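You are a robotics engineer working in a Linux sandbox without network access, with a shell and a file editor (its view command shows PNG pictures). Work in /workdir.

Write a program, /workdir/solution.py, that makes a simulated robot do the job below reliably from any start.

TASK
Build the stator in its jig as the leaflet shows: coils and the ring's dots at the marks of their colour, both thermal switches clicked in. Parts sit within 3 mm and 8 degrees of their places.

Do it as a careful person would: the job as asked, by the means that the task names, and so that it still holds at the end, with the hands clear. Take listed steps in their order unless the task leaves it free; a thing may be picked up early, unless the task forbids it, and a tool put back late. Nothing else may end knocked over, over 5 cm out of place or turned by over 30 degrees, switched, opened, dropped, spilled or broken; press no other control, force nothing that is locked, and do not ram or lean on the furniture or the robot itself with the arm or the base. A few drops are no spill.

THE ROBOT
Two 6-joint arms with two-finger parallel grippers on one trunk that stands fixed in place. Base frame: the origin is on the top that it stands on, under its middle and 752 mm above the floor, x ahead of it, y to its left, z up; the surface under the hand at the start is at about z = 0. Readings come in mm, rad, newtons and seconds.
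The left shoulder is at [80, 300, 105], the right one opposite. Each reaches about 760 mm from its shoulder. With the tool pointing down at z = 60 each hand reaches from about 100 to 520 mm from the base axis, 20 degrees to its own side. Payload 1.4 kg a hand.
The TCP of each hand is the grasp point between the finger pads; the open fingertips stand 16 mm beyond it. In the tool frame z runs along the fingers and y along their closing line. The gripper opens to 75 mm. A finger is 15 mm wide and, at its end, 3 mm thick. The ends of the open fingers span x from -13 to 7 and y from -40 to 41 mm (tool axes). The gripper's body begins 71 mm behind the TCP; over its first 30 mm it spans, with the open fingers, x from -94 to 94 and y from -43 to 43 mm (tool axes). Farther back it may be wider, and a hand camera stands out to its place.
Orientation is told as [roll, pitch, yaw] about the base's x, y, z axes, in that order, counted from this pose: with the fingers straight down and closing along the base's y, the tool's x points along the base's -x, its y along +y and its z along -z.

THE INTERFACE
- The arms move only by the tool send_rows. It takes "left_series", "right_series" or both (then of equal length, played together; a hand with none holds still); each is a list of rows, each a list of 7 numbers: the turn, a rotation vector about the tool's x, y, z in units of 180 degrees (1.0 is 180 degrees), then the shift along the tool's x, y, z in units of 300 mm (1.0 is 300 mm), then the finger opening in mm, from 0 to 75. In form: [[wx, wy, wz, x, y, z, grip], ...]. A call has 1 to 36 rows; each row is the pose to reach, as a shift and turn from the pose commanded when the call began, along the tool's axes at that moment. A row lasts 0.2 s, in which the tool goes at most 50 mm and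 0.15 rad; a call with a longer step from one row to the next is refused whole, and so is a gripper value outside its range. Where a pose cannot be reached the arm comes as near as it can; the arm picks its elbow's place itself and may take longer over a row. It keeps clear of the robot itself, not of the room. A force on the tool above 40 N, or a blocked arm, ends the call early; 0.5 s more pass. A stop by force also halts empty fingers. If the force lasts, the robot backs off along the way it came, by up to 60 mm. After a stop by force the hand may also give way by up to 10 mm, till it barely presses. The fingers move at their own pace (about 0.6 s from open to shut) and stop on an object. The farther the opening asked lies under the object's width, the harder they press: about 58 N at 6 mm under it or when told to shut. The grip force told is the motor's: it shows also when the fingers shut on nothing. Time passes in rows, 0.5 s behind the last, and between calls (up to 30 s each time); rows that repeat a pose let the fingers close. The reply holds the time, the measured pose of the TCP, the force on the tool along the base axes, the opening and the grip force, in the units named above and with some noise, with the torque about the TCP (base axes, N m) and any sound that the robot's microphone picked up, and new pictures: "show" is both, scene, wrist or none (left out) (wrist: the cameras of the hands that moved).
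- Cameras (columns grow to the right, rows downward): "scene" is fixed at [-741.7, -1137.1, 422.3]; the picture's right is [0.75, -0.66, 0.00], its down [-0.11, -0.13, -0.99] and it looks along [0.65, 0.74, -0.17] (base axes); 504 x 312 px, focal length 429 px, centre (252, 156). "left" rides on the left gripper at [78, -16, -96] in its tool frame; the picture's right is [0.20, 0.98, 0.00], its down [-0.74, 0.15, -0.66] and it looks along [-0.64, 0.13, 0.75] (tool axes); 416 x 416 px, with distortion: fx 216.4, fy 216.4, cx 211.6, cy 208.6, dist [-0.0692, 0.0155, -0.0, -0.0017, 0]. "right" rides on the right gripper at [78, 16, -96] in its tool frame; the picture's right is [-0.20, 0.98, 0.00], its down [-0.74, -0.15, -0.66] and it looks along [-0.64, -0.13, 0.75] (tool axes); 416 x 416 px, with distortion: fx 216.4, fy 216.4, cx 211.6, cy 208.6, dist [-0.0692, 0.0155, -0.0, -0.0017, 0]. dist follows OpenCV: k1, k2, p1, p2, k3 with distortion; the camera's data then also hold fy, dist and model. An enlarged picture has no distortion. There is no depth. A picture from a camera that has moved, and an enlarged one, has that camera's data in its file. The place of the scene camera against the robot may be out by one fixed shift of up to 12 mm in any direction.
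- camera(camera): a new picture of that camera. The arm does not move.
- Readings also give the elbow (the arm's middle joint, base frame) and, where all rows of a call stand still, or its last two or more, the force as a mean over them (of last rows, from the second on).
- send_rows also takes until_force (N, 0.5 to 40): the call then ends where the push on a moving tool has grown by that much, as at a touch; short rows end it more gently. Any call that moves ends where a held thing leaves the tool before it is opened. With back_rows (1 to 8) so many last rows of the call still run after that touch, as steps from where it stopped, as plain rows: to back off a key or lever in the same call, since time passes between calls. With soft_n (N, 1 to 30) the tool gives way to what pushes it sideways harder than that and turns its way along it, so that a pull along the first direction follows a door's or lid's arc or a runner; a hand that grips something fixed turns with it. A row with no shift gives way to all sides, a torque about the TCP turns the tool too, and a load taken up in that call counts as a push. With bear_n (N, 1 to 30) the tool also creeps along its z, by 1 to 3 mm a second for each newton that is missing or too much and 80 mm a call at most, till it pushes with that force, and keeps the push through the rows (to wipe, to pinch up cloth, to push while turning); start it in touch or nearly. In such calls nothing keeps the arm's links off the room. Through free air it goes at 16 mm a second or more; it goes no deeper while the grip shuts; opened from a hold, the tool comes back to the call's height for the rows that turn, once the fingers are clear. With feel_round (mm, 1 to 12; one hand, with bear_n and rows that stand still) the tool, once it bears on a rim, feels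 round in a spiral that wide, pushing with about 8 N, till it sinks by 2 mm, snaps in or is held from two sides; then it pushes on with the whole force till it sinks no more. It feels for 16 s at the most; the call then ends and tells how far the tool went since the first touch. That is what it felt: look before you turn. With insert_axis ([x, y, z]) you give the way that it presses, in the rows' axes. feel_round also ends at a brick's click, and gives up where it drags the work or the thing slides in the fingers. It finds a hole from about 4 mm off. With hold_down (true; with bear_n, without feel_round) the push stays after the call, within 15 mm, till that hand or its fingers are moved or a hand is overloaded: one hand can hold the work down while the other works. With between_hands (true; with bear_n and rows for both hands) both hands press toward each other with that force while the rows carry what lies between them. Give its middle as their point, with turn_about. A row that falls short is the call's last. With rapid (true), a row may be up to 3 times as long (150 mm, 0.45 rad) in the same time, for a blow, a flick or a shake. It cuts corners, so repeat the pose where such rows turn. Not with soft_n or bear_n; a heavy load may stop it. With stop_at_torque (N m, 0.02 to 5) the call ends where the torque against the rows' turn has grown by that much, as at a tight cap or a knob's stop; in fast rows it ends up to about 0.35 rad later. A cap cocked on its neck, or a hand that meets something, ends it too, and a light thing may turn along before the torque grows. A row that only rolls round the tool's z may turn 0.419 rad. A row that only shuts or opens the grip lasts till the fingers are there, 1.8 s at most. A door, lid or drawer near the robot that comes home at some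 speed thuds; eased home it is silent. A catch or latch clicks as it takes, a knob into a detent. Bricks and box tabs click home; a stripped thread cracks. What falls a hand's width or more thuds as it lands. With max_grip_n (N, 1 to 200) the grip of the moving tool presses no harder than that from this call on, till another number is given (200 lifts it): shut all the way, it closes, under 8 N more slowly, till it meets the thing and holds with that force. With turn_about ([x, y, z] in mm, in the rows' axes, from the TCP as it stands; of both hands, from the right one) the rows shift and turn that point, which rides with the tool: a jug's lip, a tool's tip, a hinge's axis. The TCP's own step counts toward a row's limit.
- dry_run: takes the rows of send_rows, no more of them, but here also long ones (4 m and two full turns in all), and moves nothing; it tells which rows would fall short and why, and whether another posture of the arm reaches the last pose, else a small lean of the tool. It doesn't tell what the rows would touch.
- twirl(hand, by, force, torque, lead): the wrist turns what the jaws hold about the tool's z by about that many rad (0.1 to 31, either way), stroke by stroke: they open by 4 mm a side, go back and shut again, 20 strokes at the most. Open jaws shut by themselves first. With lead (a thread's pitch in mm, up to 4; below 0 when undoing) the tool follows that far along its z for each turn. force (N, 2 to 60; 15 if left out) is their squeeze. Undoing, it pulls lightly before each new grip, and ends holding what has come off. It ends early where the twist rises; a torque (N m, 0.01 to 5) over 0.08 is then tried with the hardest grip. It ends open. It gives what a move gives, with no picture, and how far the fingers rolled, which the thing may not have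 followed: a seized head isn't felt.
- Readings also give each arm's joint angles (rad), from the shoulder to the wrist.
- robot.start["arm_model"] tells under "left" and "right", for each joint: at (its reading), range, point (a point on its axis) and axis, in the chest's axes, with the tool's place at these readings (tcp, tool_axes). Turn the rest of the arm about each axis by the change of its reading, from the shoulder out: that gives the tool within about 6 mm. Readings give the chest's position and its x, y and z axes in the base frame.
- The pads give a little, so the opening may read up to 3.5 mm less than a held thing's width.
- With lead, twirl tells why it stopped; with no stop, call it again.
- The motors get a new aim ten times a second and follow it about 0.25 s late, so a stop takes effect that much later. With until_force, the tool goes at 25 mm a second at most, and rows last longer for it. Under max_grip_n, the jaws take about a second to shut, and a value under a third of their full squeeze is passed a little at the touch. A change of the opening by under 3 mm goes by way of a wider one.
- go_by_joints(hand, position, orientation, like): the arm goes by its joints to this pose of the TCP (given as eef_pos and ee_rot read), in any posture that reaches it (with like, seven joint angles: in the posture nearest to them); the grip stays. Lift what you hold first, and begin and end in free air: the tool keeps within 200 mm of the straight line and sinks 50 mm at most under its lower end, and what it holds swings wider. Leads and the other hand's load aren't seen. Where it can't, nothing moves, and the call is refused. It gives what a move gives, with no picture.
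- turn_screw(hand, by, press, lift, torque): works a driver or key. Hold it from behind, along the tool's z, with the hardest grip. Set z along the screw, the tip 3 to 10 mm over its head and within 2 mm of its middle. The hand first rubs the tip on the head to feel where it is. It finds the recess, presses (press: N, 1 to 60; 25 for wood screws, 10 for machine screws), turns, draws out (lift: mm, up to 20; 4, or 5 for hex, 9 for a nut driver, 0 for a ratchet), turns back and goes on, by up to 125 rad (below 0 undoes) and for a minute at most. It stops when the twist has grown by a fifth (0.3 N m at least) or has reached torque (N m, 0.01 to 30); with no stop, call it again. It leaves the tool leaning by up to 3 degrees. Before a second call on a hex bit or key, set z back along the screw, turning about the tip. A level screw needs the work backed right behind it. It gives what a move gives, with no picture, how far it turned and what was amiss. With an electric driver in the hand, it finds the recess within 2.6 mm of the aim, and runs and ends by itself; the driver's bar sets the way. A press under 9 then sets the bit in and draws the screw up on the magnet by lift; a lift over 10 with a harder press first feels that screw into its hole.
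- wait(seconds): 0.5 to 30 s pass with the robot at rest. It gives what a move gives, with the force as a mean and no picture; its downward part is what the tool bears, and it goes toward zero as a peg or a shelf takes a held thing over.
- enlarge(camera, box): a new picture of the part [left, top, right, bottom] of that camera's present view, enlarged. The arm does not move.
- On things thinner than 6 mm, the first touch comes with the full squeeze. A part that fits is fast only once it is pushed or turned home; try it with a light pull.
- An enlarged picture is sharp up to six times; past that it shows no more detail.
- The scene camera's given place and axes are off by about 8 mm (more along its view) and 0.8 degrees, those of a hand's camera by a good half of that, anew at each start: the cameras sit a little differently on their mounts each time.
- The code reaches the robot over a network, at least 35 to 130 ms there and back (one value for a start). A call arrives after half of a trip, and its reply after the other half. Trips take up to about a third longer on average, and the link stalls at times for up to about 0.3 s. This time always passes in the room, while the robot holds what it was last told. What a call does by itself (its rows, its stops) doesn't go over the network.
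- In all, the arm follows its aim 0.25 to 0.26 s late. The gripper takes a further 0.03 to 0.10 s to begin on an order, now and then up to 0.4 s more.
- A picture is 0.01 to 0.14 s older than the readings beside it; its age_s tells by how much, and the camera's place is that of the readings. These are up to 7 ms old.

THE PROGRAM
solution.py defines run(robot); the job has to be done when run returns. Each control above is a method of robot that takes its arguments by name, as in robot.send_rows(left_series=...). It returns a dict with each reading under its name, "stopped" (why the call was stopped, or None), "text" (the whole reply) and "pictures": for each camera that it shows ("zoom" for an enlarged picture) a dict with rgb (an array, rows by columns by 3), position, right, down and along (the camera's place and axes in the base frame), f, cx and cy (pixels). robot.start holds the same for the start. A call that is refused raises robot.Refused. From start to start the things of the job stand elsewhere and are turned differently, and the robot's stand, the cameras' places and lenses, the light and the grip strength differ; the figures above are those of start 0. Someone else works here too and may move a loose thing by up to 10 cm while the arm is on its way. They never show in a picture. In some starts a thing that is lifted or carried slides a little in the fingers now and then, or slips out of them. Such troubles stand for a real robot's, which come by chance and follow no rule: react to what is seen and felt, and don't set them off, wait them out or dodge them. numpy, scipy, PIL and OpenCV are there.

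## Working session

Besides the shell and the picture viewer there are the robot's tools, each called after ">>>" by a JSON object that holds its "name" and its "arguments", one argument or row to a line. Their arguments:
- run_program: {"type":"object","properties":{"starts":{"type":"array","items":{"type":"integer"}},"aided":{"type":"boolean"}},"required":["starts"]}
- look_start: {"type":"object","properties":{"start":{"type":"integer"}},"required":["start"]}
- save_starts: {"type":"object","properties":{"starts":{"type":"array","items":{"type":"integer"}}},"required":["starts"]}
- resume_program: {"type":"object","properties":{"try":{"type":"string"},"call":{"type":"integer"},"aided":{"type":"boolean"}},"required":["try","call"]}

Start 0 reads:
t: 0.0
left_eef_pos: [391.9, 295.1, 122.3]
left_ee_rot: [-0.009, 0.026, 0.0]
left_contact_force: [-0.6, 0.3, -0.7]
left_wrist_torque: [-0.02, -0.02, -0.04]
left_width: 75.2
left_finger_force: 0.0
left_joint angles: [0.009, 0.431, 0.0, 1.314, 1.422, 1.562, 0.01]
left_elbow: [191.1, 300.4, 343.6]
right_eef_pos: [396.7, -295.2, 124.1]
right_ee_rot: [0.007, 0.018, 0.0]
right_contact_force: [0.2, 0.5, -0.4]
right_wrist_torque: [-0.01, -0.02, -0.02]
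right_width: 74.9
right_finger_force: 0.0
right_joint angles: [0.009, 0.443, 0.0, 1.288, 1.428, 1.564, 0.009]
right_elbow: [192.0, -299.5, 342.8]
chest position: [0.0, 0.0, 105.1]
chest axes: [[1.0, 0.0, 0.0], [0.0, 1.0, 0.0], [0.0, 0.0, 1.0]]
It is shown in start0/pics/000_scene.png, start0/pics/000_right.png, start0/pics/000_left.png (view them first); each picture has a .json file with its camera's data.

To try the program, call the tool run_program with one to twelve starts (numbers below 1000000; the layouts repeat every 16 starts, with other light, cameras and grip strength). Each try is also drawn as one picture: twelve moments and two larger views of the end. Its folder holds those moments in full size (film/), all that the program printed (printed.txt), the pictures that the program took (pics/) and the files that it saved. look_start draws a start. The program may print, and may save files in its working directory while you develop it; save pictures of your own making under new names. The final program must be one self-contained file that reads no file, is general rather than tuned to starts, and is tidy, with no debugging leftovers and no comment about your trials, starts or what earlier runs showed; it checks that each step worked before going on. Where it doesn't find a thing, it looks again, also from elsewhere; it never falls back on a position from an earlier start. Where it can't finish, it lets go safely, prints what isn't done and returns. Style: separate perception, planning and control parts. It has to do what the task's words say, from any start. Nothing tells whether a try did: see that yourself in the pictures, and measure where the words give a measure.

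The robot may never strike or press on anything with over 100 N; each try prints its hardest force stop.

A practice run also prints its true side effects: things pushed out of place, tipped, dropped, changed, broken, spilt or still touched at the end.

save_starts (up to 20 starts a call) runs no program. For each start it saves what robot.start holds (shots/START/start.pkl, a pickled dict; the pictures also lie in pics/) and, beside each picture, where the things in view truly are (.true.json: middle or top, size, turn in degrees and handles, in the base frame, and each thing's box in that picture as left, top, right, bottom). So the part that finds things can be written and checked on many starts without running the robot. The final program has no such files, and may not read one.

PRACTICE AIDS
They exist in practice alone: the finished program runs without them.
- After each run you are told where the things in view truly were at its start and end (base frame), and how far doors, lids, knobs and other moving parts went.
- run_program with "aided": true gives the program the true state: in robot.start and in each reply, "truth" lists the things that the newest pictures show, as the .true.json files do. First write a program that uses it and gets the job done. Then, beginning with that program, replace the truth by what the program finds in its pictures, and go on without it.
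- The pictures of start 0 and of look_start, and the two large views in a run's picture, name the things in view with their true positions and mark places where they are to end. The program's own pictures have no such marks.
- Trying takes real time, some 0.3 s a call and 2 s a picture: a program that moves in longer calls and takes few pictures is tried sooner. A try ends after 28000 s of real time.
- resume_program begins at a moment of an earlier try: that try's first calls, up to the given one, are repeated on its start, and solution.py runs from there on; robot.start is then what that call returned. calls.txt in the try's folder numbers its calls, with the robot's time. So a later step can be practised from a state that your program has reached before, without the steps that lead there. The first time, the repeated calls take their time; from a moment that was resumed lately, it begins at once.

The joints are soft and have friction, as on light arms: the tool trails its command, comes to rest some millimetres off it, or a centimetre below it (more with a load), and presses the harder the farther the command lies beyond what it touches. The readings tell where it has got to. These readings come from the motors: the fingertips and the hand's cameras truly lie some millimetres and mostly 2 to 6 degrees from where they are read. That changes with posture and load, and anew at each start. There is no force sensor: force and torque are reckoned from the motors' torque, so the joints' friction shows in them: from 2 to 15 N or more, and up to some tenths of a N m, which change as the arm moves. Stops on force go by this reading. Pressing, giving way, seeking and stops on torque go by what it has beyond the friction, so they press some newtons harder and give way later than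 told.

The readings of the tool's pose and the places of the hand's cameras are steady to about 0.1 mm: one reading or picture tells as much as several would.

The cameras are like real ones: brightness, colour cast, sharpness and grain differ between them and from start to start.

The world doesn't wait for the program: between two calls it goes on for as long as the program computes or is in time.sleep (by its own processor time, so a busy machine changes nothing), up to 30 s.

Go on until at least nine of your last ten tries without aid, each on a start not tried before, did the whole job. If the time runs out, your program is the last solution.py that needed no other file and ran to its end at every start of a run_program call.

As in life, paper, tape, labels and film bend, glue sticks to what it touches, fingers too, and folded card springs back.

```bash
cd /workdir; ls -laR . | head -50; cat start0/pics/*.json; nproc; free -g
```

```text
.:
total 16
drwxr-xr-x  4 agent agent 4096 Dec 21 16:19 .
drwxr-xr-x 22 root  root  4096 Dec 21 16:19 ..
drwxr-xr-x  2 agent agent 4096 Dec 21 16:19 pics
drwxr-xr-x  3 agent agent 4096 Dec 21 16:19 start0

./pics:
total 8
drwxr-xr-x 2 agent agent 4096 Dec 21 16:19 .
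drwxr-xr-x 4 agent agent 4096 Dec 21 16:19 ..

./start0:
total 12
drwxr-xr-x 3 agent agent 4096 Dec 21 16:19 .
drwxr-xr-x 4 agent agent 4096 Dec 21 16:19 ..
drwxr-xr-x 2 agent agent 4096 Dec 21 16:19 pics

./start0/pics:
total 700
drwxr-xr-x 2 agent agent   4096 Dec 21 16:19 .
drwxr-xr-x 3 agent agent   4096 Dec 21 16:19 ..
-rw-r--r-- 1 agent agent    272 Jan  1  1970 000_left.json
-rw-r--r-- 1 agent agent 210377 Jan  1  1970 000_left.png
-rw-r--r-- 1 agent agent    274 Jan  1  1970 000_right.json
-rw-r--r-- 1 agent agent 218211 Jan  1  1970 000_right.png
-rw-r--r-- 1 agent agent    198 Jan  1  1970 000_scene.json
-rw-r--r-- 1 agent agent 259722 Jan  1  1970 000_scene.png
{"position": [316.5, 279.4, 221.2], "right": [-0.2059, 0.9785, -0.0033], "down": [0.7554, 0.161, 0.6353], "along": [0.6221, 0.1284, -0.7723], "f": 216.4, "cx": 211.6, "cy": 208.6, "fy": 216.4, "dist": [-0.0692, 0.0155, -0.0, -0.0017, 0], "model": "radial", "age_s": 0.035}{"position": [320.2, -279.4, 221.8], "right": [0.2004, 0.9797, 0.0032], "down": [0.7506, -0.1556, 0.6422], "along": [0.6297, -0.1263, -0.7665], "f": 216.4, "cx": 211.6, "cy": 208.6, "fy": 216.4, "dist": [-0.0692, 0.0155, -0.0, -0.0017, 0], "model": "radial", "age_s": 0.045}{"position": [-741.7, -1137.1, 422.3], "right": [0.7524, -0.6587, 0.0], "down": [-0.1096, -0.1251, -0.9861], "along": [0.6496, 0.7419, -0.1663], "f": 428.6, "cx": 252.0, "cy": 156.0, "age_s": 0.039}2
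               total        used        free      shared  buff/cache   available
Mem:               3           0           3           0           0           3
Swap:              0           0           0
```

View /workdir/start0/pics/000_scene.png

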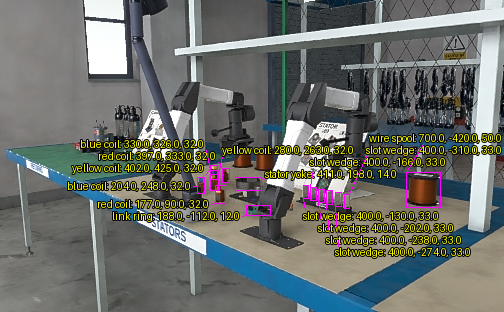

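View /workdir/start0/pics/000_right.png

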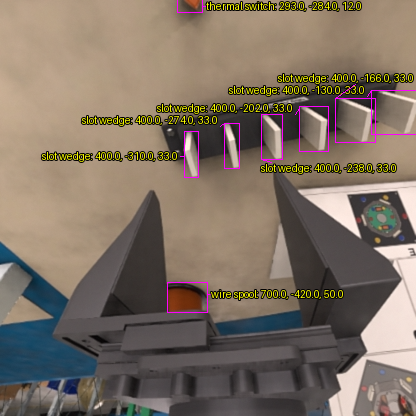

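View /workdir/start0/pics/000_left.png

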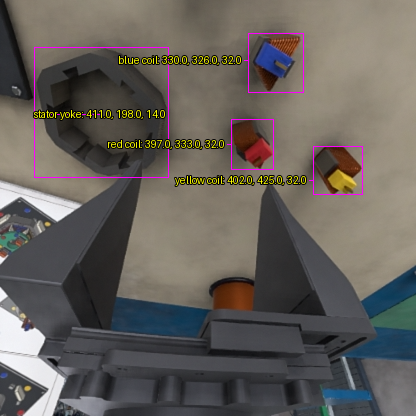

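>>> {"name": "save_starts", "arguments": {
  "starts": [0,1,2,3,4,5,6,7,8,9,10,11,12,13,14,15]
}}

```text
shots/0: start.pkl, pics/000_scene.true.json, pics/000_right.true.json, pics/000_left.true.json
shots/1: start.pkl, pics/000_scene.true.json, pics/000_right.true.json, pics/000_left.true.json
shots/2: start.pkl, pics/000_scene.true.json, pics/000_right.true.json, pics/000_left.true.json
shots/3: start.pkl, pics/000_scene.true.json, pics/000_right.true.json, pics/000_left.true.json
shots/4: start.pkl, pics/000_scene.true.json, pics/000_right.true.json, pics/000_left.true.json
shots/5: start.pkl, pics/000_scene.true.json, pics/000_right.true.json, pics/000_left.true.json
shots/6: start.pkl, pics/000_scene.true.json, pics/000_right.true.json, pics/000_left.true.json
shots/7: start.pkl, pics/000_scene.true.json, pics/000_right.true.json, pics/000_left.true.json
shots/8: start.pkl, pics/000_scene.true.json, pics/000_right.true.json, pics/000_left.true.json
shots/9: start.pkl, pics/000_scene.true.json, pics/000_right.true.json, pics/000_left.true.json
shots/10: start.pkl, pics/000_scene.true.json, pics/000_right.true.json, pics/000_left.true.json
shots/11: start.pkl, pics/000_scene.true.json, pics/000_right.true.json, pics/000_left.true.json
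shots/12: start.pkl, pics/000_scene.true.json, pics/000_right.true.json, pics/000_left.true.json
shots/13: start.pkl, pics/000_scene.true.json, pics/000_right.true.json, pics/000_left.true.json
shots/14: start.pkl, pics/000_scene.true.json, pics/000_right.true.json, pics/000_left.true.json
shots/15: start.pkl, pics/000_scene.true.json, pics/000_right.true.json, pics/000_left.true.json
```

>>> {"name": "look_start", "arguments": {
  "start": 0
}}

```text
t: 0.0
left_eef_pos: [391.9, 295.1, 122.3]
left_ee_rot: [-0.009, 0.026, 0.0]
left_contact_force: [-0.6, 0.3, -0.7]
left_wrist_torque: [-0.02, -0.02, -0.04]
left_width: 75.2
left_finger_force: 0.0
left_joint angles: [0.009, 0.431, 0.0, 1.314, 1.422, 1.562, 0.01]
left_elbow: [191.1, 300.4, 343.6]
right_eef_pos: [396.7, -295.2, 124.1]
right_ee_rot: [0.007, 0.018, 0.0]
right_contact_force: [0.2, 0.5, -0.4]
right_wrist_torque: [-0.01, -0.02, -0.02]
right_width: 74.9
right_finger_force: 0.0
right_joint angles: [0.009, 0.443, 0.0, 1.288, 1.428, 1.564, 0.009]
right_elbow: [192.0, -299.5, 342.8]
chest position: [0.0, 0.0, 105.1]
chest axes: [[1.0, 0.0, 0.0], [0.0, 1.0, 0.0], [0.0, 0.0, 1.0]]
pictures: runs/002_start0/pics/000_scene.png, runs/002_start0/pics/000_right.png, runs/002_start0/pics/000_left.png
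```

```bash
cd /workdir; ls -R shots/0 runs; cat shots/0/pics/*.true.json; python3 -c "
import pickle
d=pickle.load(open('shots/0/start.pkl','rb'))
def show(d,ind=0):
    for k,v in d.items():
        if isinstance(v,dict):
            print(' '*ind+k+':'); show(v,ind+2)
        elif hasattr(v,'shape'): print(' '*ind+k,v.shape, v if v.size<20 else '')
        else: print(' '*ind+k,repr(v))
show(d)
"; python3 -V; pip list 2>/dev/null
```

```text
runs:
002_start0

runs/002_start0:
pics

runs/002_start0/pics:
000_left.json
000_left.png
000_right.json
000_right.png
000_scene.json
000_scene.png

shots/0:
pics
start.pkl

shots/0/pics:
000_left.json
000_left.png
000_left.true.json
000_right.json
000_right.png
000_right.true.json
000_scene.json
000_scene.png
000_scene.true.json
{"time_s": 0.0, "things": [{"name": "stator yoke", "centre": [411.0, 198.0, 14.0], "size": [102.0, 110.0, 28.0], "yaw": -94.0, "tilt": 0, "foot_top_z": [0.0, 28.0], "box": [34, 47, 168, 177]}, {"name": "red coil", "centre": [177.0, 90.0, 32.0], "size": [26.0, 39.0, 63.0], "yaw": 35.0, "tilt": 0, "foot_top_z": [0.0, 63.0]}, {"name": "slot wedge", "centre": [400.0, -130.0, 33.0], "size": [24.0, 5.0, 58.0], "yaw": 0.0, "tilt": 0, "foot_top_z": [4.0, 62.0]}, {"name": "yellow coil", "centre": [402.0, 425.0, 32.0], "size": [26.0, 39.0, 63.0], "yaw": 76.0, "tilt": 0, "foot_top_z": [0.0, 63.0], "box": [313, 146, 362, 194]}, {"name": "slot wedge", "centre": [400.0, -166.0, 33.0], "size": [24.0, 5.0, 58.0], "yaw": 0.0, "tilt": 0, "foot_top_z": [4.0, 62.0]}, {"name": "blue coil", "centre": [204.0, 248.0, 32.0], "size": [26.0, 39.0, 63.0], "yaw": 138.0, "tilt": 0, "foot_top_z": [0.0, 63.0]}, {"name": "slot wedge", "centre": [400.0, -202.0, 33.0], "size": [24.0, 5.0, 58.0], "yaw": 0.0, "tilt": 0, "foot_top_z": [4.0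, 62.0]}, {"name": "red coil", "centre": [397.0, 333.0, 32.0], "size": [26.0, 39.0, 63.0], "yaw": -31.0, "tilt": 0, "foot_top_z": [0.0, 63.0], "box": [231, 119, 273, 169]}, {"name": "slot wedge", "centre": [400.0, -238.0, 33.0], "size": [24.0, 5.0, 58.0], "yaw": 0.0, "tilt": 0, "foot_top_z": [4.0, 62.0]}, {"name": "yellow coil", "centre": [280.0, 263.0, 32.0], "size": [26.0, 39.0, 63.0], "yaw": -1.0, "tilt": 0, "foot_top_z": [0.0, 63.0]}, {"name": "slot wedge", "centre": [400.0, -274.0, 33.0], "size": [24.0, 5.0, 58.0], "yaw": 0.0, "tilt": 0, "foot_top_z": [4.0, 62.0]}, {"name": "blue coil", "centre": [330.0, 326.0, 32.0], "size": [26.0, 39.0, 63.0], "yaw": 78.0, "tilt": 0, "foot_top_z": [0.0, 63.0], "box": [248, 33, 303, 92]}, {"name": "slot wedge", "centre": [400.0, -310.0, 33.0], "size": [24.0, 5.0, 58.0], "yaw": 0.0, "tilt": 0, "foot_top_z": [4.0, 62.0]}, {"name": "link ring", "centre": [188.0, -112.0, 12.0], "size": [82.0, 82.0, 24.0], "yaw": -120.0, "tilt": 0, "foot_top_z": [0.0, 24.0]}, {"name": "thermal switch", "centre": [293.0, -284.0, 12.0], "size": [16.0, 8.0, 24.0], "yaw": 45.0, "tilt": 0, "foot_top_z": [0.0, 24.0]}, {"name": "wire spool", "centre": [700.0, -420.0, 50.0], "size": [108.0, 108.0, 100.0], "yaw": -82.0, "tilt": 0, "foot_top_z": [0.0, 100.0]}]}{"time_s": 0.0, "things": [{"name": "stator yoke", "centre": [411.0, 198.0, 14.0], "size": [102.0, 110.0, 28.0], "yaw": -94.0, "tilt": 0, "foot_top_z": [0.0, 28.0]}, {"name": "red coil", "centre": [177.0, 90.0, 32.0], "size": [26.0, 39.0, 63.0], "yaw": 35.0, "tilt": 0, "foot_top_z": [0.0, 63.0]}, {"name": "slot wedge", "centre": [400.0, -130.0, 33.0], "size": [24.0, 5.0, 58.0], "yaw": 0.0, "tilt": 0, "foot_top_z": [4.0, 62.0], "box": [371, 90, 421, 134]}, {"name": "yellow coil", "centre": [402.0, 425.0, 32.0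], "size": [26.0, 39.0, 63.0], "yaw": 76.0, "tilt": 0, "foot_top_z": [0.0, 63.0]}, {"name": "slot wedge", "centre": [400.0, -166.0, 33.0], "size": [24.0, 5.0, 58.0], "yaw": 0.0, "tilt": 0, "foot_top_z": [4.0, 62.0], "box": [335, 98, 375, 142]}, {"name": "blue coil", "centre": [204.0, 248.0, 32.0], "size": [26.0, 39.0, 63.0], "yaw": 138.0, "tilt": 0, "foot_top_z": [0.0, 63.0]}, {"name": "slot wedge", "centre": [400.0, -202.0, 33.0], "size": [24.0, 5.0, 58.0], "yaw": 0.0, "tilt": 0, "foot_top_z": [4.0, 62.0], "box": [299, 106, 328, 151]}, {"name": "red coil", "centre": [397.0, 333.0, 32.0], "size": [26.0, 39.0, 63.0], "yaw": -31.0, "tilt": 0, "foot_top_z": [0.0, 63.0]}, {"name": "slot wedge", "centre": [400.0, -238.0, 33.0], "size": [24.0, 5.0, 58.0], "yaw": 0.0, "tilt": 0, "foot_top_z": [4.0, 62.0], "box": [261, 114, 282, 159]}, {"name": "yellow coil", "centre": [280.0, 263.0, 32.0], "size": [26.0, 39.0, 63.0], "yaw": -1.0, "tilt": 0, "foot_top_z": [0.0, 63.0]}, {"name": "slot wedge", "centre": [400.0, -274.0, 33.0], "size": [24.0, 5.0, 58.0], "yaw": 0.0, "tilt": 0, "foot_top_z": [4.0, 62.0], "box": [224, 123, 239, 168]}, {"name": "blue coil", "centre": [330.0, 326.0, 32.0], "size": [26.0, 39.0, 63.0], "yaw": 78.0, "tilt": 0, "foot_top_z": [0.0, 63.0]}, {"name": "slot wedge", "centre": [400.0, -310.0, 33.0], "size": [24.0, 5.0, 58.0], "yaw": 0.0, "tilt": 0, "foot_top_z": [4.0, 62.0], "box": [184, 131, 198, 177]}, {"name": "link ring", "centre": [188.0, -112.0, 12.0], "size": [82.0, 82.0, 24.0], "yaw": -120.0, "tilt": 0, "foot_top_z": [0.0, 24.0]}, {"name": "thermal switch", "centre": [293.0, -284.0, 12.0], "size": [16.0, 8.0, 24.0], "yaw": 45.0, "tilt": 0, "foot_top_z": [0.0, 24.0], "box": [177, -6, 202, 12]}, {"name": "wire spool", "centre": [700.0, -420.0, 50.0], "size":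 [108.0, 108.0, 100.0], "yaw": -82.0, "tilt": 0, "foot_top_z": [0.0, 100.0], "box": [167, 282, 207, 312]}]}{"time_s": 0.0, "things": [{"name": "stator yoke", "centre": [411.0, 198.0, 14.0], "size": [102.0, 110.0, 28.0], "yaw": -94.0, "tilt": 0, "foot_top_z": [0.0, 28.0], "box": [235, 177, 261, 190]}, {"name": "red coil", "centre": [177.0, 90.0, 32.0], "size": [26.0, 39.0, 63.0], "yaw": 35.0, "tilt": 0, "foot_top_z": [0.0, 63.0], "box": [215, 185, 225, 203]}, {"name": "slot wedge", "centre": [400.0, -130.0, 33.0], "size": [24.0, 5.0, 58.0], "yaw": 0.0, "tilt": 0, "foot_top_z": [4.0, 62.0], "box": [303, 185, 308, 198]}, {"name": "yellow coil", "centre": [402.0, 425.0, 32.0], "size": [26.0, 39.0, 63.0], "yaw": 76.0, "tilt": 0, "foot_top_z": [0.0, 63.0], "box": [210, 165, 217, 174]}, {"name": "slot wedge", "centre": [400.0, -166.0, 33.0], "size": [24.0, 5.0, 58.0], "yaw": 0.0, "tilt": 0, "foot_top_z": [4.0, 62.0], "box": [310, 187, 316, 200]}, {"name": "blue coil", "centre": [204.0, 248.0, 32.0], "size": [26.0, 39.0, 63.0], "yaw": 138.0, "tilt": 0, "foot_top_z": [0.0, 63.0], "box": [197, 177, 204, 193]}, {"name": "slot wedge", "centre": [400.0, -202.0, 33.0], "size": [24.0, 5.0, 58.0], "yaw": 0.0, "tilt": 0, "foot_top_z": [4.0, 62.0], "box": [318, 189, 324, 202]}, {"name": "red coil", "centre": [397.0, 333.0, 32.0], "size": [26.0, 39.0, 63.0], "yaw": -31.0, "tilt": 0, "foot_top_z": [0.0, 63.0], "box": [222, 168, 229, 182]}, {"name": "slot wedge", "centre": [400.0, -238.0, 33.0], "size": [24.0, 5.0, 58.0], "yaw": 0.0, "tilt": 0, "foot_top_z": [4.0, 62.0], "box": [326, 190, 332, 204]}, {"name": "yellow coil", "centre": [280.0, 263.0, 32.0], "size": [26.0, 39.0, 63.0], "yaw": -1.0, "tilt": 0, "foot_top_z": [0.0, 63.0], "box": [210, 174, 218, 190]}, {"name": "slot wedge", "centre":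 [400.0, -274.0, 33.0], "size": [24.0, 5.0, 58.0], "yaw": 0.0, "tilt": 0, "foot_top_z": [4.0, 62.0], "box": [335, 192, 341, 206]}, {"name": "blue coil", "centre": [330.0, 326.0, 32.0], "size": [26.0, 39.0, 63.0], "yaw": 78.0, "tilt": 0, "foot_top_z": [0.0, 63.0], "box": [210, 170, 218, 179]}, {"name": "slot wedge", "centre": [400.0, -310.0, 33.0], "size": [24.0, 5.0, 58.0], "yaw": 0.0, "tilt": 0, "foot_top_z": [4.0, 62.0], "box": [344, 194, 349, 208]}, {"name": "link ring", "centre": [188.0, -112.0, 12.0], "size": [82.0, 82.0, 24.0], "yaw": -120.0, "tilt": 0, "foot_top_z": [0.0, 24.0], "box": [246, 205, 270, 215]}, {"name": "thermal switch", "centre": [293.0, -284.0, 12.0], "size": [16.0, 8.0, 24.0], "yaw": 45.0, "tilt": 0, "foot_top_z": [0.0, 24.0]}, {"name": "wire spool", "centre": [700.0, -420.0, 50.0], "size": [108.0, 108.0, 100.0], "yaw": -82.0, "tilt": 0, "foot_top_z": [0.0, 100.0], "box": [406, 172, 440, 207]}]}stopped None
text 't: 0.0\nleft_eef_pos: [391.9, 295.1, 122.3]\nleft_ee_rot: [-0.009, 0.026, 0.0]\nleft_contact_force: [-0.6, 0.3, -0.7]\nleft_wrist_torque: [-0.02, -0.02, -0.04]\nleft_width: 75.2\nleft_finger_force: 0.0\nleft_joint angles: [0.009, 0.431, 0.0, 1.314, 1.422, 1.562, 0.01]\nleft_elbow: [191.1, 300.4, 343.6]\nright_eef_pos: [396.7, -295.2, 124.1]\nright_ee_rot: [0.007, 0.018, 0.0]\nright_contact_force: [0.2, 0.5, -0.4]\nright_wrist_torque: [-0.01, -0.02, -0.02]\nright_width: 74.9\nright_finger_force: 0.0\nright_joint angles: [0.009, 0.443, 0.0, 1.288, 1.428, 1.564, 0.009]\nright_elbow: [192.0, -299.5, 342.8]\nchest position: [0.0, 0.0, 105.1]\nchest axes: [[1.0, 0.0, 0.0], [0.0, 1.0, 0.0], [0.0, 0.0, 1.0]]'
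t 0.0
left_eef_pos [391.9, 295.1, 122.3]
left_ee_rot [-0.009, 0.026, 0.0]
left_contact_force [-0.6, 0.3, -0.7]
left_wrist_torque [-0.02, -0.02, -0.04]
left_width 75.2
left_finger_force 0.0
left_joint angles [0.009, 0.431, 0.0, 1.314, 1.422, 1.562, 0.01]
left_elbow [191.1, 300.4, 343.6]
right_eef_pos [396.7, -295.2, 124.1]
right_ee_rot [0.007, 0.018, 0.0]
right_contact_force [0.2, 0.5, -0.4]
right_wrist_torque [-0.01, -0.02, -0.02]
right_width 74.9
right_finger_force 0.0
right_joint angles [0.009, 0.443, 0.0, 1.288, 1.428, 1.564, 0.009]
right_elbow [192.0, -299.5, 342.8]
chest position [0.0, 0.0, 105.1]
chest axes [[1.0, 0.0, 0.0], [0.0, 1.0, 0.0], [0.0, 0.0, 1.0]]
pictures:
  scene:
    position (3,) [ -741.7 -1137.1   422.3]
    right (3,) [ 0.7524 -0.6587  0.    ]
    down (3,) [-0.1096 -0.1251 -0.9861]
    along (3,) [ 0.6496  0.7419 -0.1663]
    f 428.6
    cx 252.0
    cy 156.0
    age_s 0.039
    rgb (312, 504, 3) 
  right:
    position (3,) [ 320.2 -279.4  221.8]
    right (3,) [0.2004 0.9797 0.0032]
    down (3,) [ 0.7506 -0.1556  0.6422]
    along (3,) [ 0.6297 -0.1263 -0.7665]
    f 216.4
    cx 211.6
    cy 208.6
    fy 216.4
    dist (5,) [-0.0692  0.0155 -0.     -0.0017  0.    ]
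    model 'radial'
    age_s 0.045
    rgb (416, 416, 3) 
  left:
    position (3,) [316.5 279.4 221.2]
    right (3,) [-0.2059  0.9785 -0.0033]
    down (3,) [0.7554 0.161  0.6353]
    along (3,) [ 0.6221  0.1284 -0.7723]
    f 216.4
    cx 211.6
    cy 208.6
    fy 216.4
    dist (5,) [-0.0692  0.0155 -0.     -0.0017  0.    ]
    model 'radial'
    age_s 0.035
    rgb (416, 416, 3) 
arm_model:
  left:
    at [0.00925, 0.43127, 0.0, 1.31388, 1.42209, 1.56207, 0.00977]
    range [[-2.58309, 3.01942], [-1.53589, 2.05949], [0.0, 0.0], [0.03491, 3.05433], [-1.53589, 1.53589], [0.03491, 3.10669], [-2.05949, 2.05949]]
    point [[60.0, 300.0, -40.9], [80.0, 299.8, 0.0], [80.0, 299.8, 0.0], [190.4, 298.8, 239.9], [442.1, 296.5, 256.4], [479.6, 296.1, 181.5], [439.2, 296.2, 147.2]]
    axis [[0.0, 0.0, -1.0], [0.0092, 1.0, 0.0], [0.0, 0.0, 0.0], [0.0092, 1.0, 0.0], [0.0092, 1.0, 0.0], [0.9996, -0.0092, -0.0257], [0.0258, 0.0085, 0.9996]]
    slides [False, False, False, False, False, False, False]
    tcp [391.9, 295.1, 17.4]
    tool_axes [[-0.9997, -0.0006, 0.0258], [-0.0008, 1.0, -0.0085], [-0.0258, -0.0085, -0.9996]]
  right:
    at [0.00908, 0.44384, 0.0, 1.28718, 1.42733, 1.56312, 0.00908]
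    range [[-2.58309, 3.01942], [-1.53589, 2.05949], [0.0, 0.0], [0.03491, 3.05433], [-1.53589, 1.53589], [0.03491, 3.10669], [-2.05949, 2.05949]]
    point [[60.0, -300.0, -40.9], [80.0, -299.8, 0.0], [80.0, -299.8, 0.0], [193.3, -298.8, 238.5], [444.8, -296.5, 258.6], [483.0, -296.1, 184.0], [442.9, -296.2, 149.3]]
    axis [[0.0, 0.0, 1.0], [-0.0092, 1.0, 0.0], [0.0, 0.0, 0.0], [-0.0092, 1.0, 0.0], [-0.0092, 1.0, 0.0], [-0.9998, -0.0092, 0.0167], [-0.0167, 0.0075, -0.9998]]
    slides [False, False, False, False, False, False, False]
    tcp [396.8, -295.2, 19.1]
    tool_axes [[-0.9999, 0.0, 0.0167], [0.0001, 1.0, 0.0075], [-0.0167, 0.0075, -0.9998]]
Python 3.13.15
```

```bash
cd /workdir; python3 - <<'E'
import json,glob
for s in range(16):
    T={}
    for c in ['scene','left','right']:
        d=json.load(open(f'shots/{s}/pics/000_{c}.true.json'))
        for t in d['things']:
            T[(t['name'],tuple(t['centre']))]=t
    print('---',s)
    for k in sorted(T):
        t=T[k]
        print('  ',t['name'],t['centre'],t['size'],t['yaw'],{a:b for a,b in t.items() if a not in('name','centre','size','yaw','tilt','foot_top_z','box')} or '')
E
python3 -c "
import numpy,scipy,cv2,PIL
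print(numpy.__version__,scipy.__version__,cv2.__version__,PIL.__version__)"; python3 -c "import matplotlib"; python3 -c "import mujoco"; which gcc g++
```

```text
--- 0
   blue coil [204.0, 248.0, 32.0] [26.0, 39.0, 63.0] 138.0 
   blue coil [330.0, 326.0, 32.0] [26.0, 39.0, 63.0] 78.0 
   link ring [188.0, -112.0, 12.0] [82.0, 82.0, 24.0] -120.0 
   red coil [177.0, 90.0, 32.0] [26.0, 39.0, 63.0] 35.0 
   red coil [397.0, 333.0, 32.0] [26.0, 39.0, 63.0] -31.0 
   slot wedge [400.0, -310.0, 33.0] [24.0, 5.0, 58.0] 0.0 
   slot wedge [400.0, -274.0, 33.0] [24.0, 5.0, 58.0] 0.0 
   slot wedge [400.0, -238.0, 33.0] [24.0, 5.0, 58.0] 0.0 
   slot wedge [400.0, -202.0, 33.0] [24.0, 5.0, 58.0] 0.0 
   slot wedge [400.0, -166.0, 33.0] [24.0, 5.0, 58.0] 0.0 
   slot wedge [400.0, -130.0, 33.0] [24.0, 5.0, 58.0] 0.0 
   stator yoke [411.0, 198.0, 14.0] [102.0, 110.0, 28.0] -94.0 
   thermal switch [293.0, -284.0, 12.0] [16.0, 8.0, 24.0] 45.0 
   wire spool [700.0, -420.0, 50.0] [108.0, 108.0, 100.0] -82.0 
   yellow coil [280.0, 263.0, 32.0] [26.0, 39.0, 63.0] -1.0 
   yellow coil [402.0, 425.0, 32.0] [26.0, 39.0, 63.0] 76.0 
--- 1
   blue coil [45.0, 168.0, 32.0] [26.0, 39.0, 63.0] 168.0 
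   blue coil [173.0, 317.0, 32.0] [26.0, 39.0, 63.0] 104.0 
   leaflet [577.0, -100.0, 133.0] [420.0, 193.0, 265.0] -98.0 
   link ring [224.0, -257.0, 12.0] [82.0, 82.0, 24.0] 13.0 
   red coil [187.0, 61.0, 32.0] [26.0, 39.0, 63.0] -174.0 
   red coil [314.0, 274.0, 32.0] [26.0, 39.0, 63.0] -132.0 
   slot wedge [350.0, -410.0, 33.0] [24.0, 5.0, 58.0] 0.0 
   slot wedge [350.0, -374.0, 33.0] [24.0, 5.0, 58.0] 0.0 
   slot wedge [350.0, -338.0, 33.0] [24.0, 5.0, 58.0] 0.0 
   slot wedge [350.0, -302.0, 33.0] [24.0, 5.0, 58.0] 0.0 
   slot wedge [350.0, -266.0, 33.0] [24.0, 5.0, 58.0] 0.0 
   slot wedge [350.0, -230.0, 33.0] [24.0, 5.0, 58.0] 0.0 
   stator yoke [359.0, 100.0, 14.0] [102.0, 110.0, 28.0] -94.0 
   thermal switch [257.0, -335.0, 12.0] [16.0, 8.0, 24.0] 112.0 
   yellow coil [132.0, 60.0, 32.0] [26.0, 39.0, 63.0] -36.0 
   yellow coil [392.0, 276.0, 32.0] [26.0, 39.0, 63.0] 98.0 
--- 2
   blue coil [201.0, 322.0, 32.0] [26.0, 39.0, 63.0] -9.0 
   blue coil [306.0, 401.0, 32.0] [26.0, 39.0, 63.0] -104.0 
   leaflet [578.0, 103.0, 133.0] [420.0, 193.0, 265.0] -102.0 
   link ring [129.0, -25.0, 12.0] [82.0, 82.0, 24.0] 10.0 
   red coil [255.0, 208.0, 32.0] [26.0, 39.0, 63.0] 8.0 
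   red coil [394.0, 364.0, 32.0] [26.0, 39.0, 63.0] 56.0 
   slot wedge [400.0, -310.0, 33.0] [24.0, 5.0, 58.0] 0.0 
   slot wedge [400.0, -274.0, 33.0] [24.0, 5.0, 58.0] 0.0 
   slot wedge [400.0, -238.0, 33.0] [24.0, 5.0, 58.0] 0.0 
   slot wedge [400.0, -202.0, 33.0] [24.0, 5.0, 58.0] 0.0 
   slot wedge [400.0, -166.0, 33.0] [24.0, 5.0, 58.0] 0.0 
   slot wedge [400.0, -130.0, 33.0] [24.0, 5.0, 58.0] 0.0 
   stator yoke [359.0, 229.0, 14.0] [102.0, 110.0, 28.0] -79.0 
   thermal switch [482.0, -233.0, 12.0] [16.0, 8.0, 24.0] -89.0 
   yellow coil [200.0, 107.0, 32.0] [26.0, 39.0, 63.0] 175.0 
   yellow coil [248.0, 318.0, 32.0] [26.0, 39.0, 63.0] -178.0 
--- 3
   blue coil [156.0, 277.0, 32.0] [26.0, 39.0, 63.0] 70.0 
   blue coil [352.0, 298.0, 32.0] [26.0, 39.0, 63.0] 170.0 
   link ring [198.0, -117.0, 12.0] [82.0, 82.0, 24.0] -121.0 
   red coil [299.0, 171.0, 32.0] [26.0, 39.0, 63.0] -113.0 
   red coil [449.0, 271.0, 32.0] [26.0, 39.0, 63.0] -143.0 
   slot wedge [400.0, -360.0, 33.0] [24.0, 5.0, 58.0] 0.0 
   slot wedge [400.0, -324.0, 33.0] [24.0, 5.0, 58.0] 0.0 
   slot wedge [400.0, -288.0, 33.0] [24.0, 5.0, 58.0] 0.0 
   slot wedge [400.0, -252.0, 33.0] [24.0, 5.0, 58.0] 0.0 
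   slot wedge [400.0, -216.0, 33.0] [24.0, 5.0, 58.0] 0.0 
   slot wedge [400.0, -180.0, 33.0] [24.0, 5.0, 58.0] 0.0 
   stator yoke [411.0, 163.0, 14.0] [102.0, 110.0, 28.0] -95.0 
   thermal switch [279.0, -296.0, 12.0] [16.0, 8.0, 24.0] -35.0 
   thermal switch [314.0, -165.0, 12.0] [16.0, 8.0, 24.0] 7.0 
   yellow coil [224.0, 144.0, 32.0] [26.0, 39.0, 63.0] -157.0 
   yellow coil [279.0, 304.0, 32.0] [26.0, 39.0, 63.0] -120.0 
--- 4
   blue coil [-101.0, 35.0, 32.0] [26.0, 39.0, 63.0] -171.0 
   blue coil [-25.0, 269.0, 32.0] [26.0, 39.0, 63.0] 154.0 
   link ring [353.0, -207.0, 12.0] [82.0, 82.0, 24.0] -8.0 
   red coil [22.0, 114.0, 32.0] [26.0, 39.0, 63.0] -44.0 
   red coil [102.0, -30.0, 32.0] [26.0, 39.0, 63.0] 123.0 
   slot wedge [445.0, -92.0, 33.0] [24.0, 5.0, 58.0] 45.0 
   slot wedge [471.0, -117.0, 33.0] [24.0, 5.0, 58.0] 45.0 
   slot wedge [496.0, -143.0, 33.0] [24.0, 5.0, 58.0] 45.0 
   slot wedge [522.0, -168.0, 33.0] [24.0, 5.0, 58.0] 45.0 
   slot wedge [547.0, -194.0, 33.0] [24.0, 5.0, 58.0] 45.0 
   slot wedge [573.0, -219.0, 33.0] [24.0, 5.0, 58.0] 45.0 
   stator yoke [173.0, 117.0, 14.0] [102.0, 110.0, 28.0] -125.0 
   thermal switch [413.0, -294.0, 12.0] [16.0, 8.0, 24.0] -149.0 
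   thermal switch [462.0, -214.0, 12.0] [16.0, 8.0, 24.0] -7.0 
   yellow coil [67.0, -99.0, 32.0] [26.0, 39.0, 63.0] -92.0 
   yellow coil [162.0, 386.0, 32.0] [26.0, 39.0, 63.0] 71.0 
--- 5
   blue coil [226.0, 406.0, 32.0] [26.0, 39.0, 63.0] -142.0 
   blue coil [233.0, 536.0, 32.0] [26.0, 39.0, 63.0] 28.0 
   leaflet [624.0, 139.0, 133.0] [420.0, 193.0, 265.0] -88.0 
   red coil [107.0, 111.0, 32.0] [26.0, 39.0, 63.0] 17.0 
   red coil [393.0, 439.0, 32.0] [26.0, 39.0, 63.0] -107.0 
   slot wedge [400.0, -260.0, 33.0] [24.0, 5.0, 58.0] 0.0 
   slot wedge [400.0, -224.0, 33.0] [24.0, 5.0, 58.0] 0.0 
   slot wedge [400.0, -188.0, 33.0] [24.0, 5.0, 58.0] 0.0 
   slot wedge [400.0, -152.0, 33.0] [24.0, 5.0, 58.0] 0.0 
   slot wedge [400.0, -116.0, 33.0] [24.0, 5.0, 58.0] 0.0 
   slot wedge [400.0, -80.0, 33.0] [24.0, 5.0, 58.0] 0.0 
   stator yoke [390.0, 284.0, 14.0] [102.0, 110.0, 28.0] -16.0 
   thermal switch [220.0, -115.0, 12.0] [16.0, 8.0, 24.0] 137.0 
   thermal switch [334.0, -197.0, 12.0] [16.0, 8.0, 24.0] 63.0 
   yellow coil [239.0, 301.0, 32.0] [26.0, 39.0, 63.0] -15.0 
   yellow coil [498.0, 439.0, 32.0] [26.0, 39.0, 63.0] -176.0 
--- 6
   blue coil [228.0, 248.0, 32.0] [26.0, 39.0, 63.0] 2.0 
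   blue coil [293.0, 315.0, 32.0] [26.0, 39.0, 63.0] 157.0 
   leaflet [624.0, -126.0, 133.0] [420.0, 193.0, 265.0] -98.0 
   link ring [291.0, -186.0, 12.0] [82.0, 82.0, 24.0] -136.0 
   red coil [171.0, -34.0, 32.0] [26.0, 39.0, 63.0] -41.0 
   red coil [230.0, 98.0, 32.0] [26.0, 39.0, 63.0] -60.0 
   slot wedge [400.0, -410.0, 33.0] [24.0, 5.0, 58.0] 0.0 
   slot wedge [400.0, -374.0, 33.0] [24.0, 5.0, 58.0] 0.0 
   slot wedge [400.0, -338.0, 33.0] [24.0, 5.0, 58.0] 0.0 
   slot wedge [400.0, -302.0, 33.0] [24.0, 5.0, 58.0] 0.0 
   slot wedge [400.0, -266.0, 33.0] [24.0, 5.0, 58.0] 0.0 
   slot wedge [400.0, -230.0, 33.0] [24.0, 5.0, 58.0] 0.0 
   stator yoke [397.0, 98.0, 14.0] [102.0, 110.0, 28.0] 77.0 
   thermal switch [349.0, -400.0, 12.0] [16.0, 8.0, 24.0] -164.0 
   yellow coil [293.0, 189.0, 32.0] [26.0, 39.0, 63.0] 20.0 
   yellow coil [300.0, 385.0, 32.0] [26.0, 39.0, 63.0] 108.0 
--- 7
   blue coil [151.0, 512.0, 32.0] [26.0, 39.0, 63.0] -3.0 
   blue coil [230.0, 352.0, 32.0] [26.0, 39.0, 63.0] -30.0 
   link ring [272.0, -113.0, 12.0] [82.0, 82.0, 24.0] 83.0 
   red coil [187.0, 79.0, 32.0] [26.0, 39.0, 63.0] -44.0 
   red coil [407.0, 402.0, 32.0] [26.0, 39.0, 63.0] -24.0 
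   slot wedge [400.0, -310.0, 33.0] [24.0, 5.0, 58.0] 0.0 
   slot wedge [400.0, -274.0, 33.0] [24.0, 5.0, 58.0] 0.0 
   slot wedge [400.0, -238.0, 33.0] [24.0, 5.0, 58.0] 0.0 
   slot wedge [400.0, -202.0, 33.0] [24.0, 5.0, 58.0] 0.0 
   slot wedge [400.0, -166.0, 33.0] [24.0, 5.0, 58.0] 0.0 
   slot wedge [400.0, -130.0, 33.0] [24.0, 5.0, 58.0] 0.0 
   stator yoke [304.0, 209.0, 14.0] [102.0, 110.0, 28.0] 6.0 
   wire spool [700.0, -420.0, 50.0] [108.0, 108.0, 100.0] -82.0 
   wire spool [720.0, 420.0, 50.0] [108.0, 108.0, 100.0] -125.0 
   yellow coil [296.0, 343.0, 32.0] [26.0, 39.0, 63.0] 137.0 
   yellow coil [415.0, 297.0, 32.0] [26.0, 39.0, 63.0] 92.0 
--- 8
   blue coil [280.0, 258.0, 32.0] [26.0, 39.0, 63.0] 103.0 
   blue coil [378.0, 409.0, 32.0] [26.0, 39.0, 63.0] 164.0 
   leaflet [624.0, -96.0, 133.0] [420.0, 193.0, 265.0] -98.0 
   red coil [206.0, 61.0, 32.0] [26.0, 39.0, 63.0] 36.0 
   red coil [457.0, 259.0, 32.0] [26.0, 39.0, 63.0] -47.0 
   slot wedge [400.0, -410.0, 33.0] [24.0, 5.0, 58.0] 0.0 
   slot wedge [400.0, -374.0, 33.0] [24.0, 5.0, 58.0] 0.0 
   slot wedge [400.0, -338.0, 33.0] [24.0, 5.0, 58.0] 0.0 
   slot wedge [400.0, -302.0, 33.0] [24.0, 5.0, 58.0] 0.0 
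   slot wedge [400.0, -266.0, 33.0] [24.0, 5.0, 58.0] 0.0 
   slot wedge [400.0, -230.0, 33.0] [24.0, 5.0, 58.0] 0.0 
   stator yoke [410.0, 110.0, 14.0] [102.0, 110.0, 28.0] 170.0 
   thermal switch [211.0, -316.0, 12.0] [16.0, 8.0, 24.0] -41.0 
   thermal switch [315.0, -253.0, 12.0] [16.0, 8.0, 24.0] -142.0 
   yellow coil [196.0, 122.0, 32.0] [26.0, 39.0, 63.0] 130.0 
   yellow coil [357.0, 308.0, 32.0] [26.0, 39.0, 63.0] 134.0 
--- 9
   blue coil [267.0, 129.0, 32.0] [26.0, 39.0, 63.0] -10.0 
   blue coil [304.0, 326.0, 32.0] [26.0, 39.0, 63.0] 118.0 
   link ring [179.0, -270.0, 12.0] [82.0, 82.0, 24.0] 17.0 
   red coil [187.0, -7.0, 32.0] [26.0, 39.0, 63.0] 101.0 
   red coil [301.0, 266.0, 32.0] [26.0, 39.0, 63.0] 99.0 
   slot wedge [400.0, -410.0, 33.0] [24.0, 5.0, 58.0] 0.0 
   slot wedge [400.0, -374.0, 33.0] [24.0, 5.0, 58.0] 0.0 
   slot wedge [400.0, -338.0, 33.0] [24.0, 5.0, 58.0] 0.0 
   slot wedge [400.0, -302.0, 33.0] [24.0, 5.0, 58.0] 0.0 
   slot wedge [400.0, -266.0, 33.0] [24.0, 5.0, 58.0] 0.0 
   slot wedge [400.0, -230.0, 33.0] [24.0, 5.0, 58.0] 0.0 
   stator yoke [388.0, 147.0, 14.0] [102.0, 110.0, 28.0] 74.0 
   thermal switch [257.0, -486.0, 12.0] [16.0, 8.0, 24.0] 142.0 
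   thermal switch [292.0, -428.0, 12.0] [16.0, 8.0, 24.0] 34.0 
   yellow coil [188.0, 174.0, 32.0] [26.0, 39.0, 63.0] 172.0 
   yellow coil [470.0, 337.0, 32.0] [26.0, 39.0, 63.0] 160.0 
--- 10
   blue coil [140.0, 362.0, 32.0] [26.0, 39.0, 63.0] -62.0 
   blue coil [220.0, 411.0, 32.0] [26.0, 39.0, 63.0] 115.0 
   leaflet [573.0, 6.0, 133.0] [420.0, 193.0, 265.0] -89.0 
   red coil [282.0, 189.0, 32.0] [26.0, 39.0, 63.0] -13.0 
   red coil [374.0, 340.0, 32.0] [26.0, 39.0, 63.0] 16.0 
   slot wedge [400.0, -310.0, 33.0] [24.0, 5.0, 58.0] 0.0 
   slot wedge [400.0, -274.0, 33.0] [24.0, 5.0, 58.0] 0.0 
   slot wedge [400.0, -238.0, 33.0] [24.0, 5.0, 58.0] 0.0 
   slot wedge [400.0, -202.0, 33.0] [24.0, 5.0, 58.0] 0.0 
   slot wedge [400.0, -166.0, 33.0] [24.0, 5.0, 58.0] 0.0 
   slot wedge [400.0, -130.0, 33.0] [24.0, 5.0, 58.0] 0.0 
   stator yoke [501.0, 339.0, 14.0] [102.0, 110.0, 28.0] 88.0 
   thermal switch [307.0, -240.0, 12.0] [16.0, 8.0, 24.0] -33.0 
   wire spool [700.0, -420.0, 50.0] [108.0, 108.0, 100.0] -82.0 
   yellow coil [299.0, 266.0, 32.0] [26.0, 39.0, 63.0] -123.0 
   yellow coil [504.0, 443.0, 32.0] [26.0, 39.0, 63.0] -62.0 
--- 11
   blue coil [307.0, 349.0, 32.0] [26.0, 39.0, 63.0] -109.0 
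   link ring [155.0, -101.0, 12.0] [82.0, 82.0, 24.0] -36.0 
   red coil [189.0, 121.0, 32.0] [26.0, 39.0, 63.0] 141.0 
   red coil [523.0, 320.0, 32.0] [26.0, 39.0, 63.0] 153.0 
   slot wedge [400.0, -310.0, 33.0] [24.0, 5.0, 58.0] 0.0 
   slot wedge [400.0, -274.0, 33.0] [24.0, 5.0, 58.0] 0.0 
   slot wedge [400.0, -238.0, 33.0] [24.0, 5.0, 58.0] 0.0 
   slot wedge [400.0, -202.0, 33.0] [24.0, 5.0, 58.0] 0.0 
   slot wedge [400.0, -166.0, 33.0] [24.0, 5.0, 58.0] 0.0 
   slot wedge [400.0, -130.0, 33.0] [24.0, 5.0, 58.0] 0.0 
   stator yoke [376.0, 212.0, 14.0] [102.0, 110.0, 28.0] -83.0 
   thermal switch [240.0, -367.0, 12.0] [16.0, 8.0, 24.0] -138.0 
   thermal switch [463.0, -275.0, 12.0] [16.0, 8.0, 24.0] -3.0 
   wire spool [700.0, -420.0, 50.0] [108.0, 108.0, 100.0] -82.0 
   yellow coil [212.0, 190.0, 32.0] [26.0, 39.0, 63.0] -101.0 
   yellow coil [320.0, 500.0, 32.0] [26.0, 39.0, 63.0] -64.0 
--- 12
   blue coil [156.0, 180.0, 32.0] [26.0, 39.0, 63.0] -15.0 
   blue coil [303.0, 368.0, 32.0] [26.0, 39.0, 63.0] 146.0 
   leaflet [568.0, -144.0, 133.0] [420.0, 193.0, 265.0] -93.0 
   link ring [230.0, -190.0, 12.0] [82.0, 82.0, 24.0] 69.0 
   red coil [459.0, 117.0, 32.0] [26.0, 39.0, 63.0] -3.0 
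   slot wedge [400.0, -410.0, 33.0] [24.0, 5.0, 58.0] 0.0 
   slot wedge [400.0, -374.0, 33.0] [24.0, 5.0, 58.0] 0.0 
   slot wedge [400.0, -338.0, 33.0] [24.0, 5.0, 58.0] 0.0 
   slot wedge [400.0, -302.0, 33.0] [24.0, 5.0, 58.0] 0.0 
   slot wedge [400.0, -266.0, 33.0] [24.0, 5.0, 58.0] 0.0 
   slot wedge [400.0, -230.0, 33.0] [24.0, 5.0, 58.0] 0.0 
   stator yoke [503.0, 281.0, 14.0] [102.0, 110.0, 28.0] 167.0 
   thermal switch [270.0, -318.0, 12.0] [16.0, 8.0, 24.0] 63.0 
   wire spool [720.0, 320.0, 50.0] [108.0, 108.0, 100.0] -125.0 
   yellow coil [341.0, 242.0, 32.0] [26.0, 39.0, 63.0] 157.0 
   yellow coil [425.0, 388.0, 32.0] [26.0, 39.0, 63.0] -65.0 
--- 13
   blue coil [272.0, 488.0, 32.0] [26.0, 39.0, 63.0] -42.0 
   blue coil [302.0, 302.0, 32.0] [26.0, 39.0, 63.0] -11.0 
   leaflet [612.0, 57.0, 133.0] [420.0, 193.0, 265.0] -77.0 
   link ring [174.0, -105.0, 12.0] [82.0, 82.0, 24.0] -134.0 
   red coil [368.0, 293.0, 32.0] [26.0, 39.0, 63.0] 92.0 
   slot wedge [400.0, -310.0, 33.0] [24.0, 5.0, 58.0] 0.0 
   slot wedge [400.0, -274.0, 33.0] [24.0, 5.0, 58.0] 0.0 
   slot wedge [400.0, -238.0, 33.0] [24.0, 5.0, 58.0] 0.0 
   slot wedge [400.0, -202.0, 33.0] [24.0, 5.0, 58.0] 0.0 
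   slot wedge [400.0, -166.0, 33.0] [24.0, 5.0, 58.0] 0.0 
   slot wedge [400.0, -130.0, 33.0] [24.0, 5.0, 58.0] 0.0 
   stator yoke [370.0, 185.0, 14.0] [102.0, 110.0, 28.0] -173.0 
   thermal switch [133.0, -252.0, 12.0] [16.0, 8.0, 24.0] 5.0 
   thermal switch [485.0, -347.0, 12.0] [16.0, 8.0, 24.0] -77.0 
   yellow coil [77.0, 141.0, 32.0] [26.0, 39.0, 63.0] -177.0 
   yellow coil [264.0, 388.0, 32.0] [26.0, 39.0, 63.0] 107.0 
--- 14
   blue coil [58.0, -137.0, 32.0] [26.0, 39.0, 63.0] 22.0 
   blue coil [148.0, -121.0, 32.0] [26.0, 39.0, 63.0] -46.0 
   link ring [425.0, -351.0, 12.0] [82.0, 82.0, 24.0] -83.0 
   red coil [306.0, -192.0, 32.0] [26.0, 39.0, 63.0] 160.0 
   red coil [313.0, 148.0, 32.0] [26.0, 39.0, 63.0] 155.0 
   slot wedge [587.0, -233.0, 33.0] [24.0, 5.0, 58.0] 45.0 
   slot wedge [612.0, -259.0, 33.0] [24.0, 5.0, 58.0] 45.0 
   slot wedge [638.0, -284.0, 33.0] [24.0, 5.0, 58.0] 45.0 
   slot wedge [663.0, -310.0, 33.0] [24.0, 5.0, 58.0] 45.0 
   slot wedge [689.0, -335.0, 33.0] [24.0, 5.0, 58.0] 45.0 
   slot wedge [714.0, -361.0, 33.0] [24.0, 5.0, 58.0] 45.0 
   stator yoke [341.0, -19.0, 14.0] [102.0, 110.0, 28.0] -39.0 
   thermal switch [389.0, -488.0, 12.0] [16.0, 8.0, 24.0] 26.0 
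   thermal switch [475.0, -440.0, 12.0] [16.0, 8.0, 24.0] -148.0 
   wire spool [424.0, 382.0, 50.0] [108.0, 108.0, 100.0] -80.0 
   yellow coil [271.0, -132.0, 32.0] [26.0, 39.0, 63.0] 117.0 
--- 15
   blue coil [168.0, 373.0, 32.0] [26.0, 39.0, 63.0] -163.0 
   blue coil [286.0, 334.0, 32.0] [26.0, 39.0, 63.0] 134.0 
   red coil [235.0, 98.0, 32.0] [26.0, 39.0, 63.0] -162.0 
   red coil [406.0, 382.0, 32.0] [26.0, 39.0, 63.0] -14.0 
   slot wedge [400.0, -310.0, 33.0] [24.0, 5.0, 58.0] 0.0 
   slot wedge [400.0, -274.0, 33.0] [24.0, 5.0, 58.0] 0.0 
   slot wedge [400.0, -238.0, 33.0] [24.0, 5.0, 58.0] 0.0 
   slot wedge [400.0, -202.0, 33.0] [24.0, 5.0, 58.0] 0.0 
   slot wedge [400.0, -166.0, 33.0] [24.0, 5.0, 58.0] 0.0 
   slot wedge [400.0, -130.0, 33.0] [24.0, 5.0, 58.0] 0.0 
   stator yoke [347.0, 201.0, 14.0] [102.0, 110.0, 28.0] -81.0 
   thermal switch [176.0, -196.0, 12.0] [16.0, 8.0, 24.0] 174.0 
   thermal switch [298.0, -119.0, 12.0] [16.0, 8.0, 24.0] -16.0 
   wire spool [700.0, -420.0, 50.0] [108.0, 108.0, 100.0] -82.0 
   yellow coil [91.0, 91.0, 32.0] [26.0, 39.0, 63.0] 100.0 
   yellow coil [293.0, 407.0, 32.0] [26.0, 39.0, 63.0] 9.0 
2.3.5 1.16.1 4.12.0 12.3.0Traceback (most recent call last):
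  File "<string>", line 1, in <module>
    import matplotlib
ModuleNotFoundError: No module named 'matplotlib'
which: no gcc in (/usr/local/sbin:/usr/local/bin:/usr/sbin:/usr/bin:/sbin:/bin)
which: no g++ in (/usr/local/sbin:/usr/local/bin:/usr/sbin:/usr/bin:/sbin:/bin)
```

```bash
cd /workdir; python3 - <<'E'
import pickle,numpy as np,cv2
rows=[]
for s in range(4):
    d=pickle.load(open(f'shots/{s}/start.pkl','rb'))
    p=d['pictures']
    sc=cv2.resize(p['scene']['rgb'],(672,416),interpolation=cv2.INTER_CUBIC)
    rows.append(np.hstack([sc,p['left']['rgb'],p['right']['rgb']]))
cv2.imwrite('pics/m.png',np.vstack(rows)[:,:,::-1])
E
```

```text
(no output)
```

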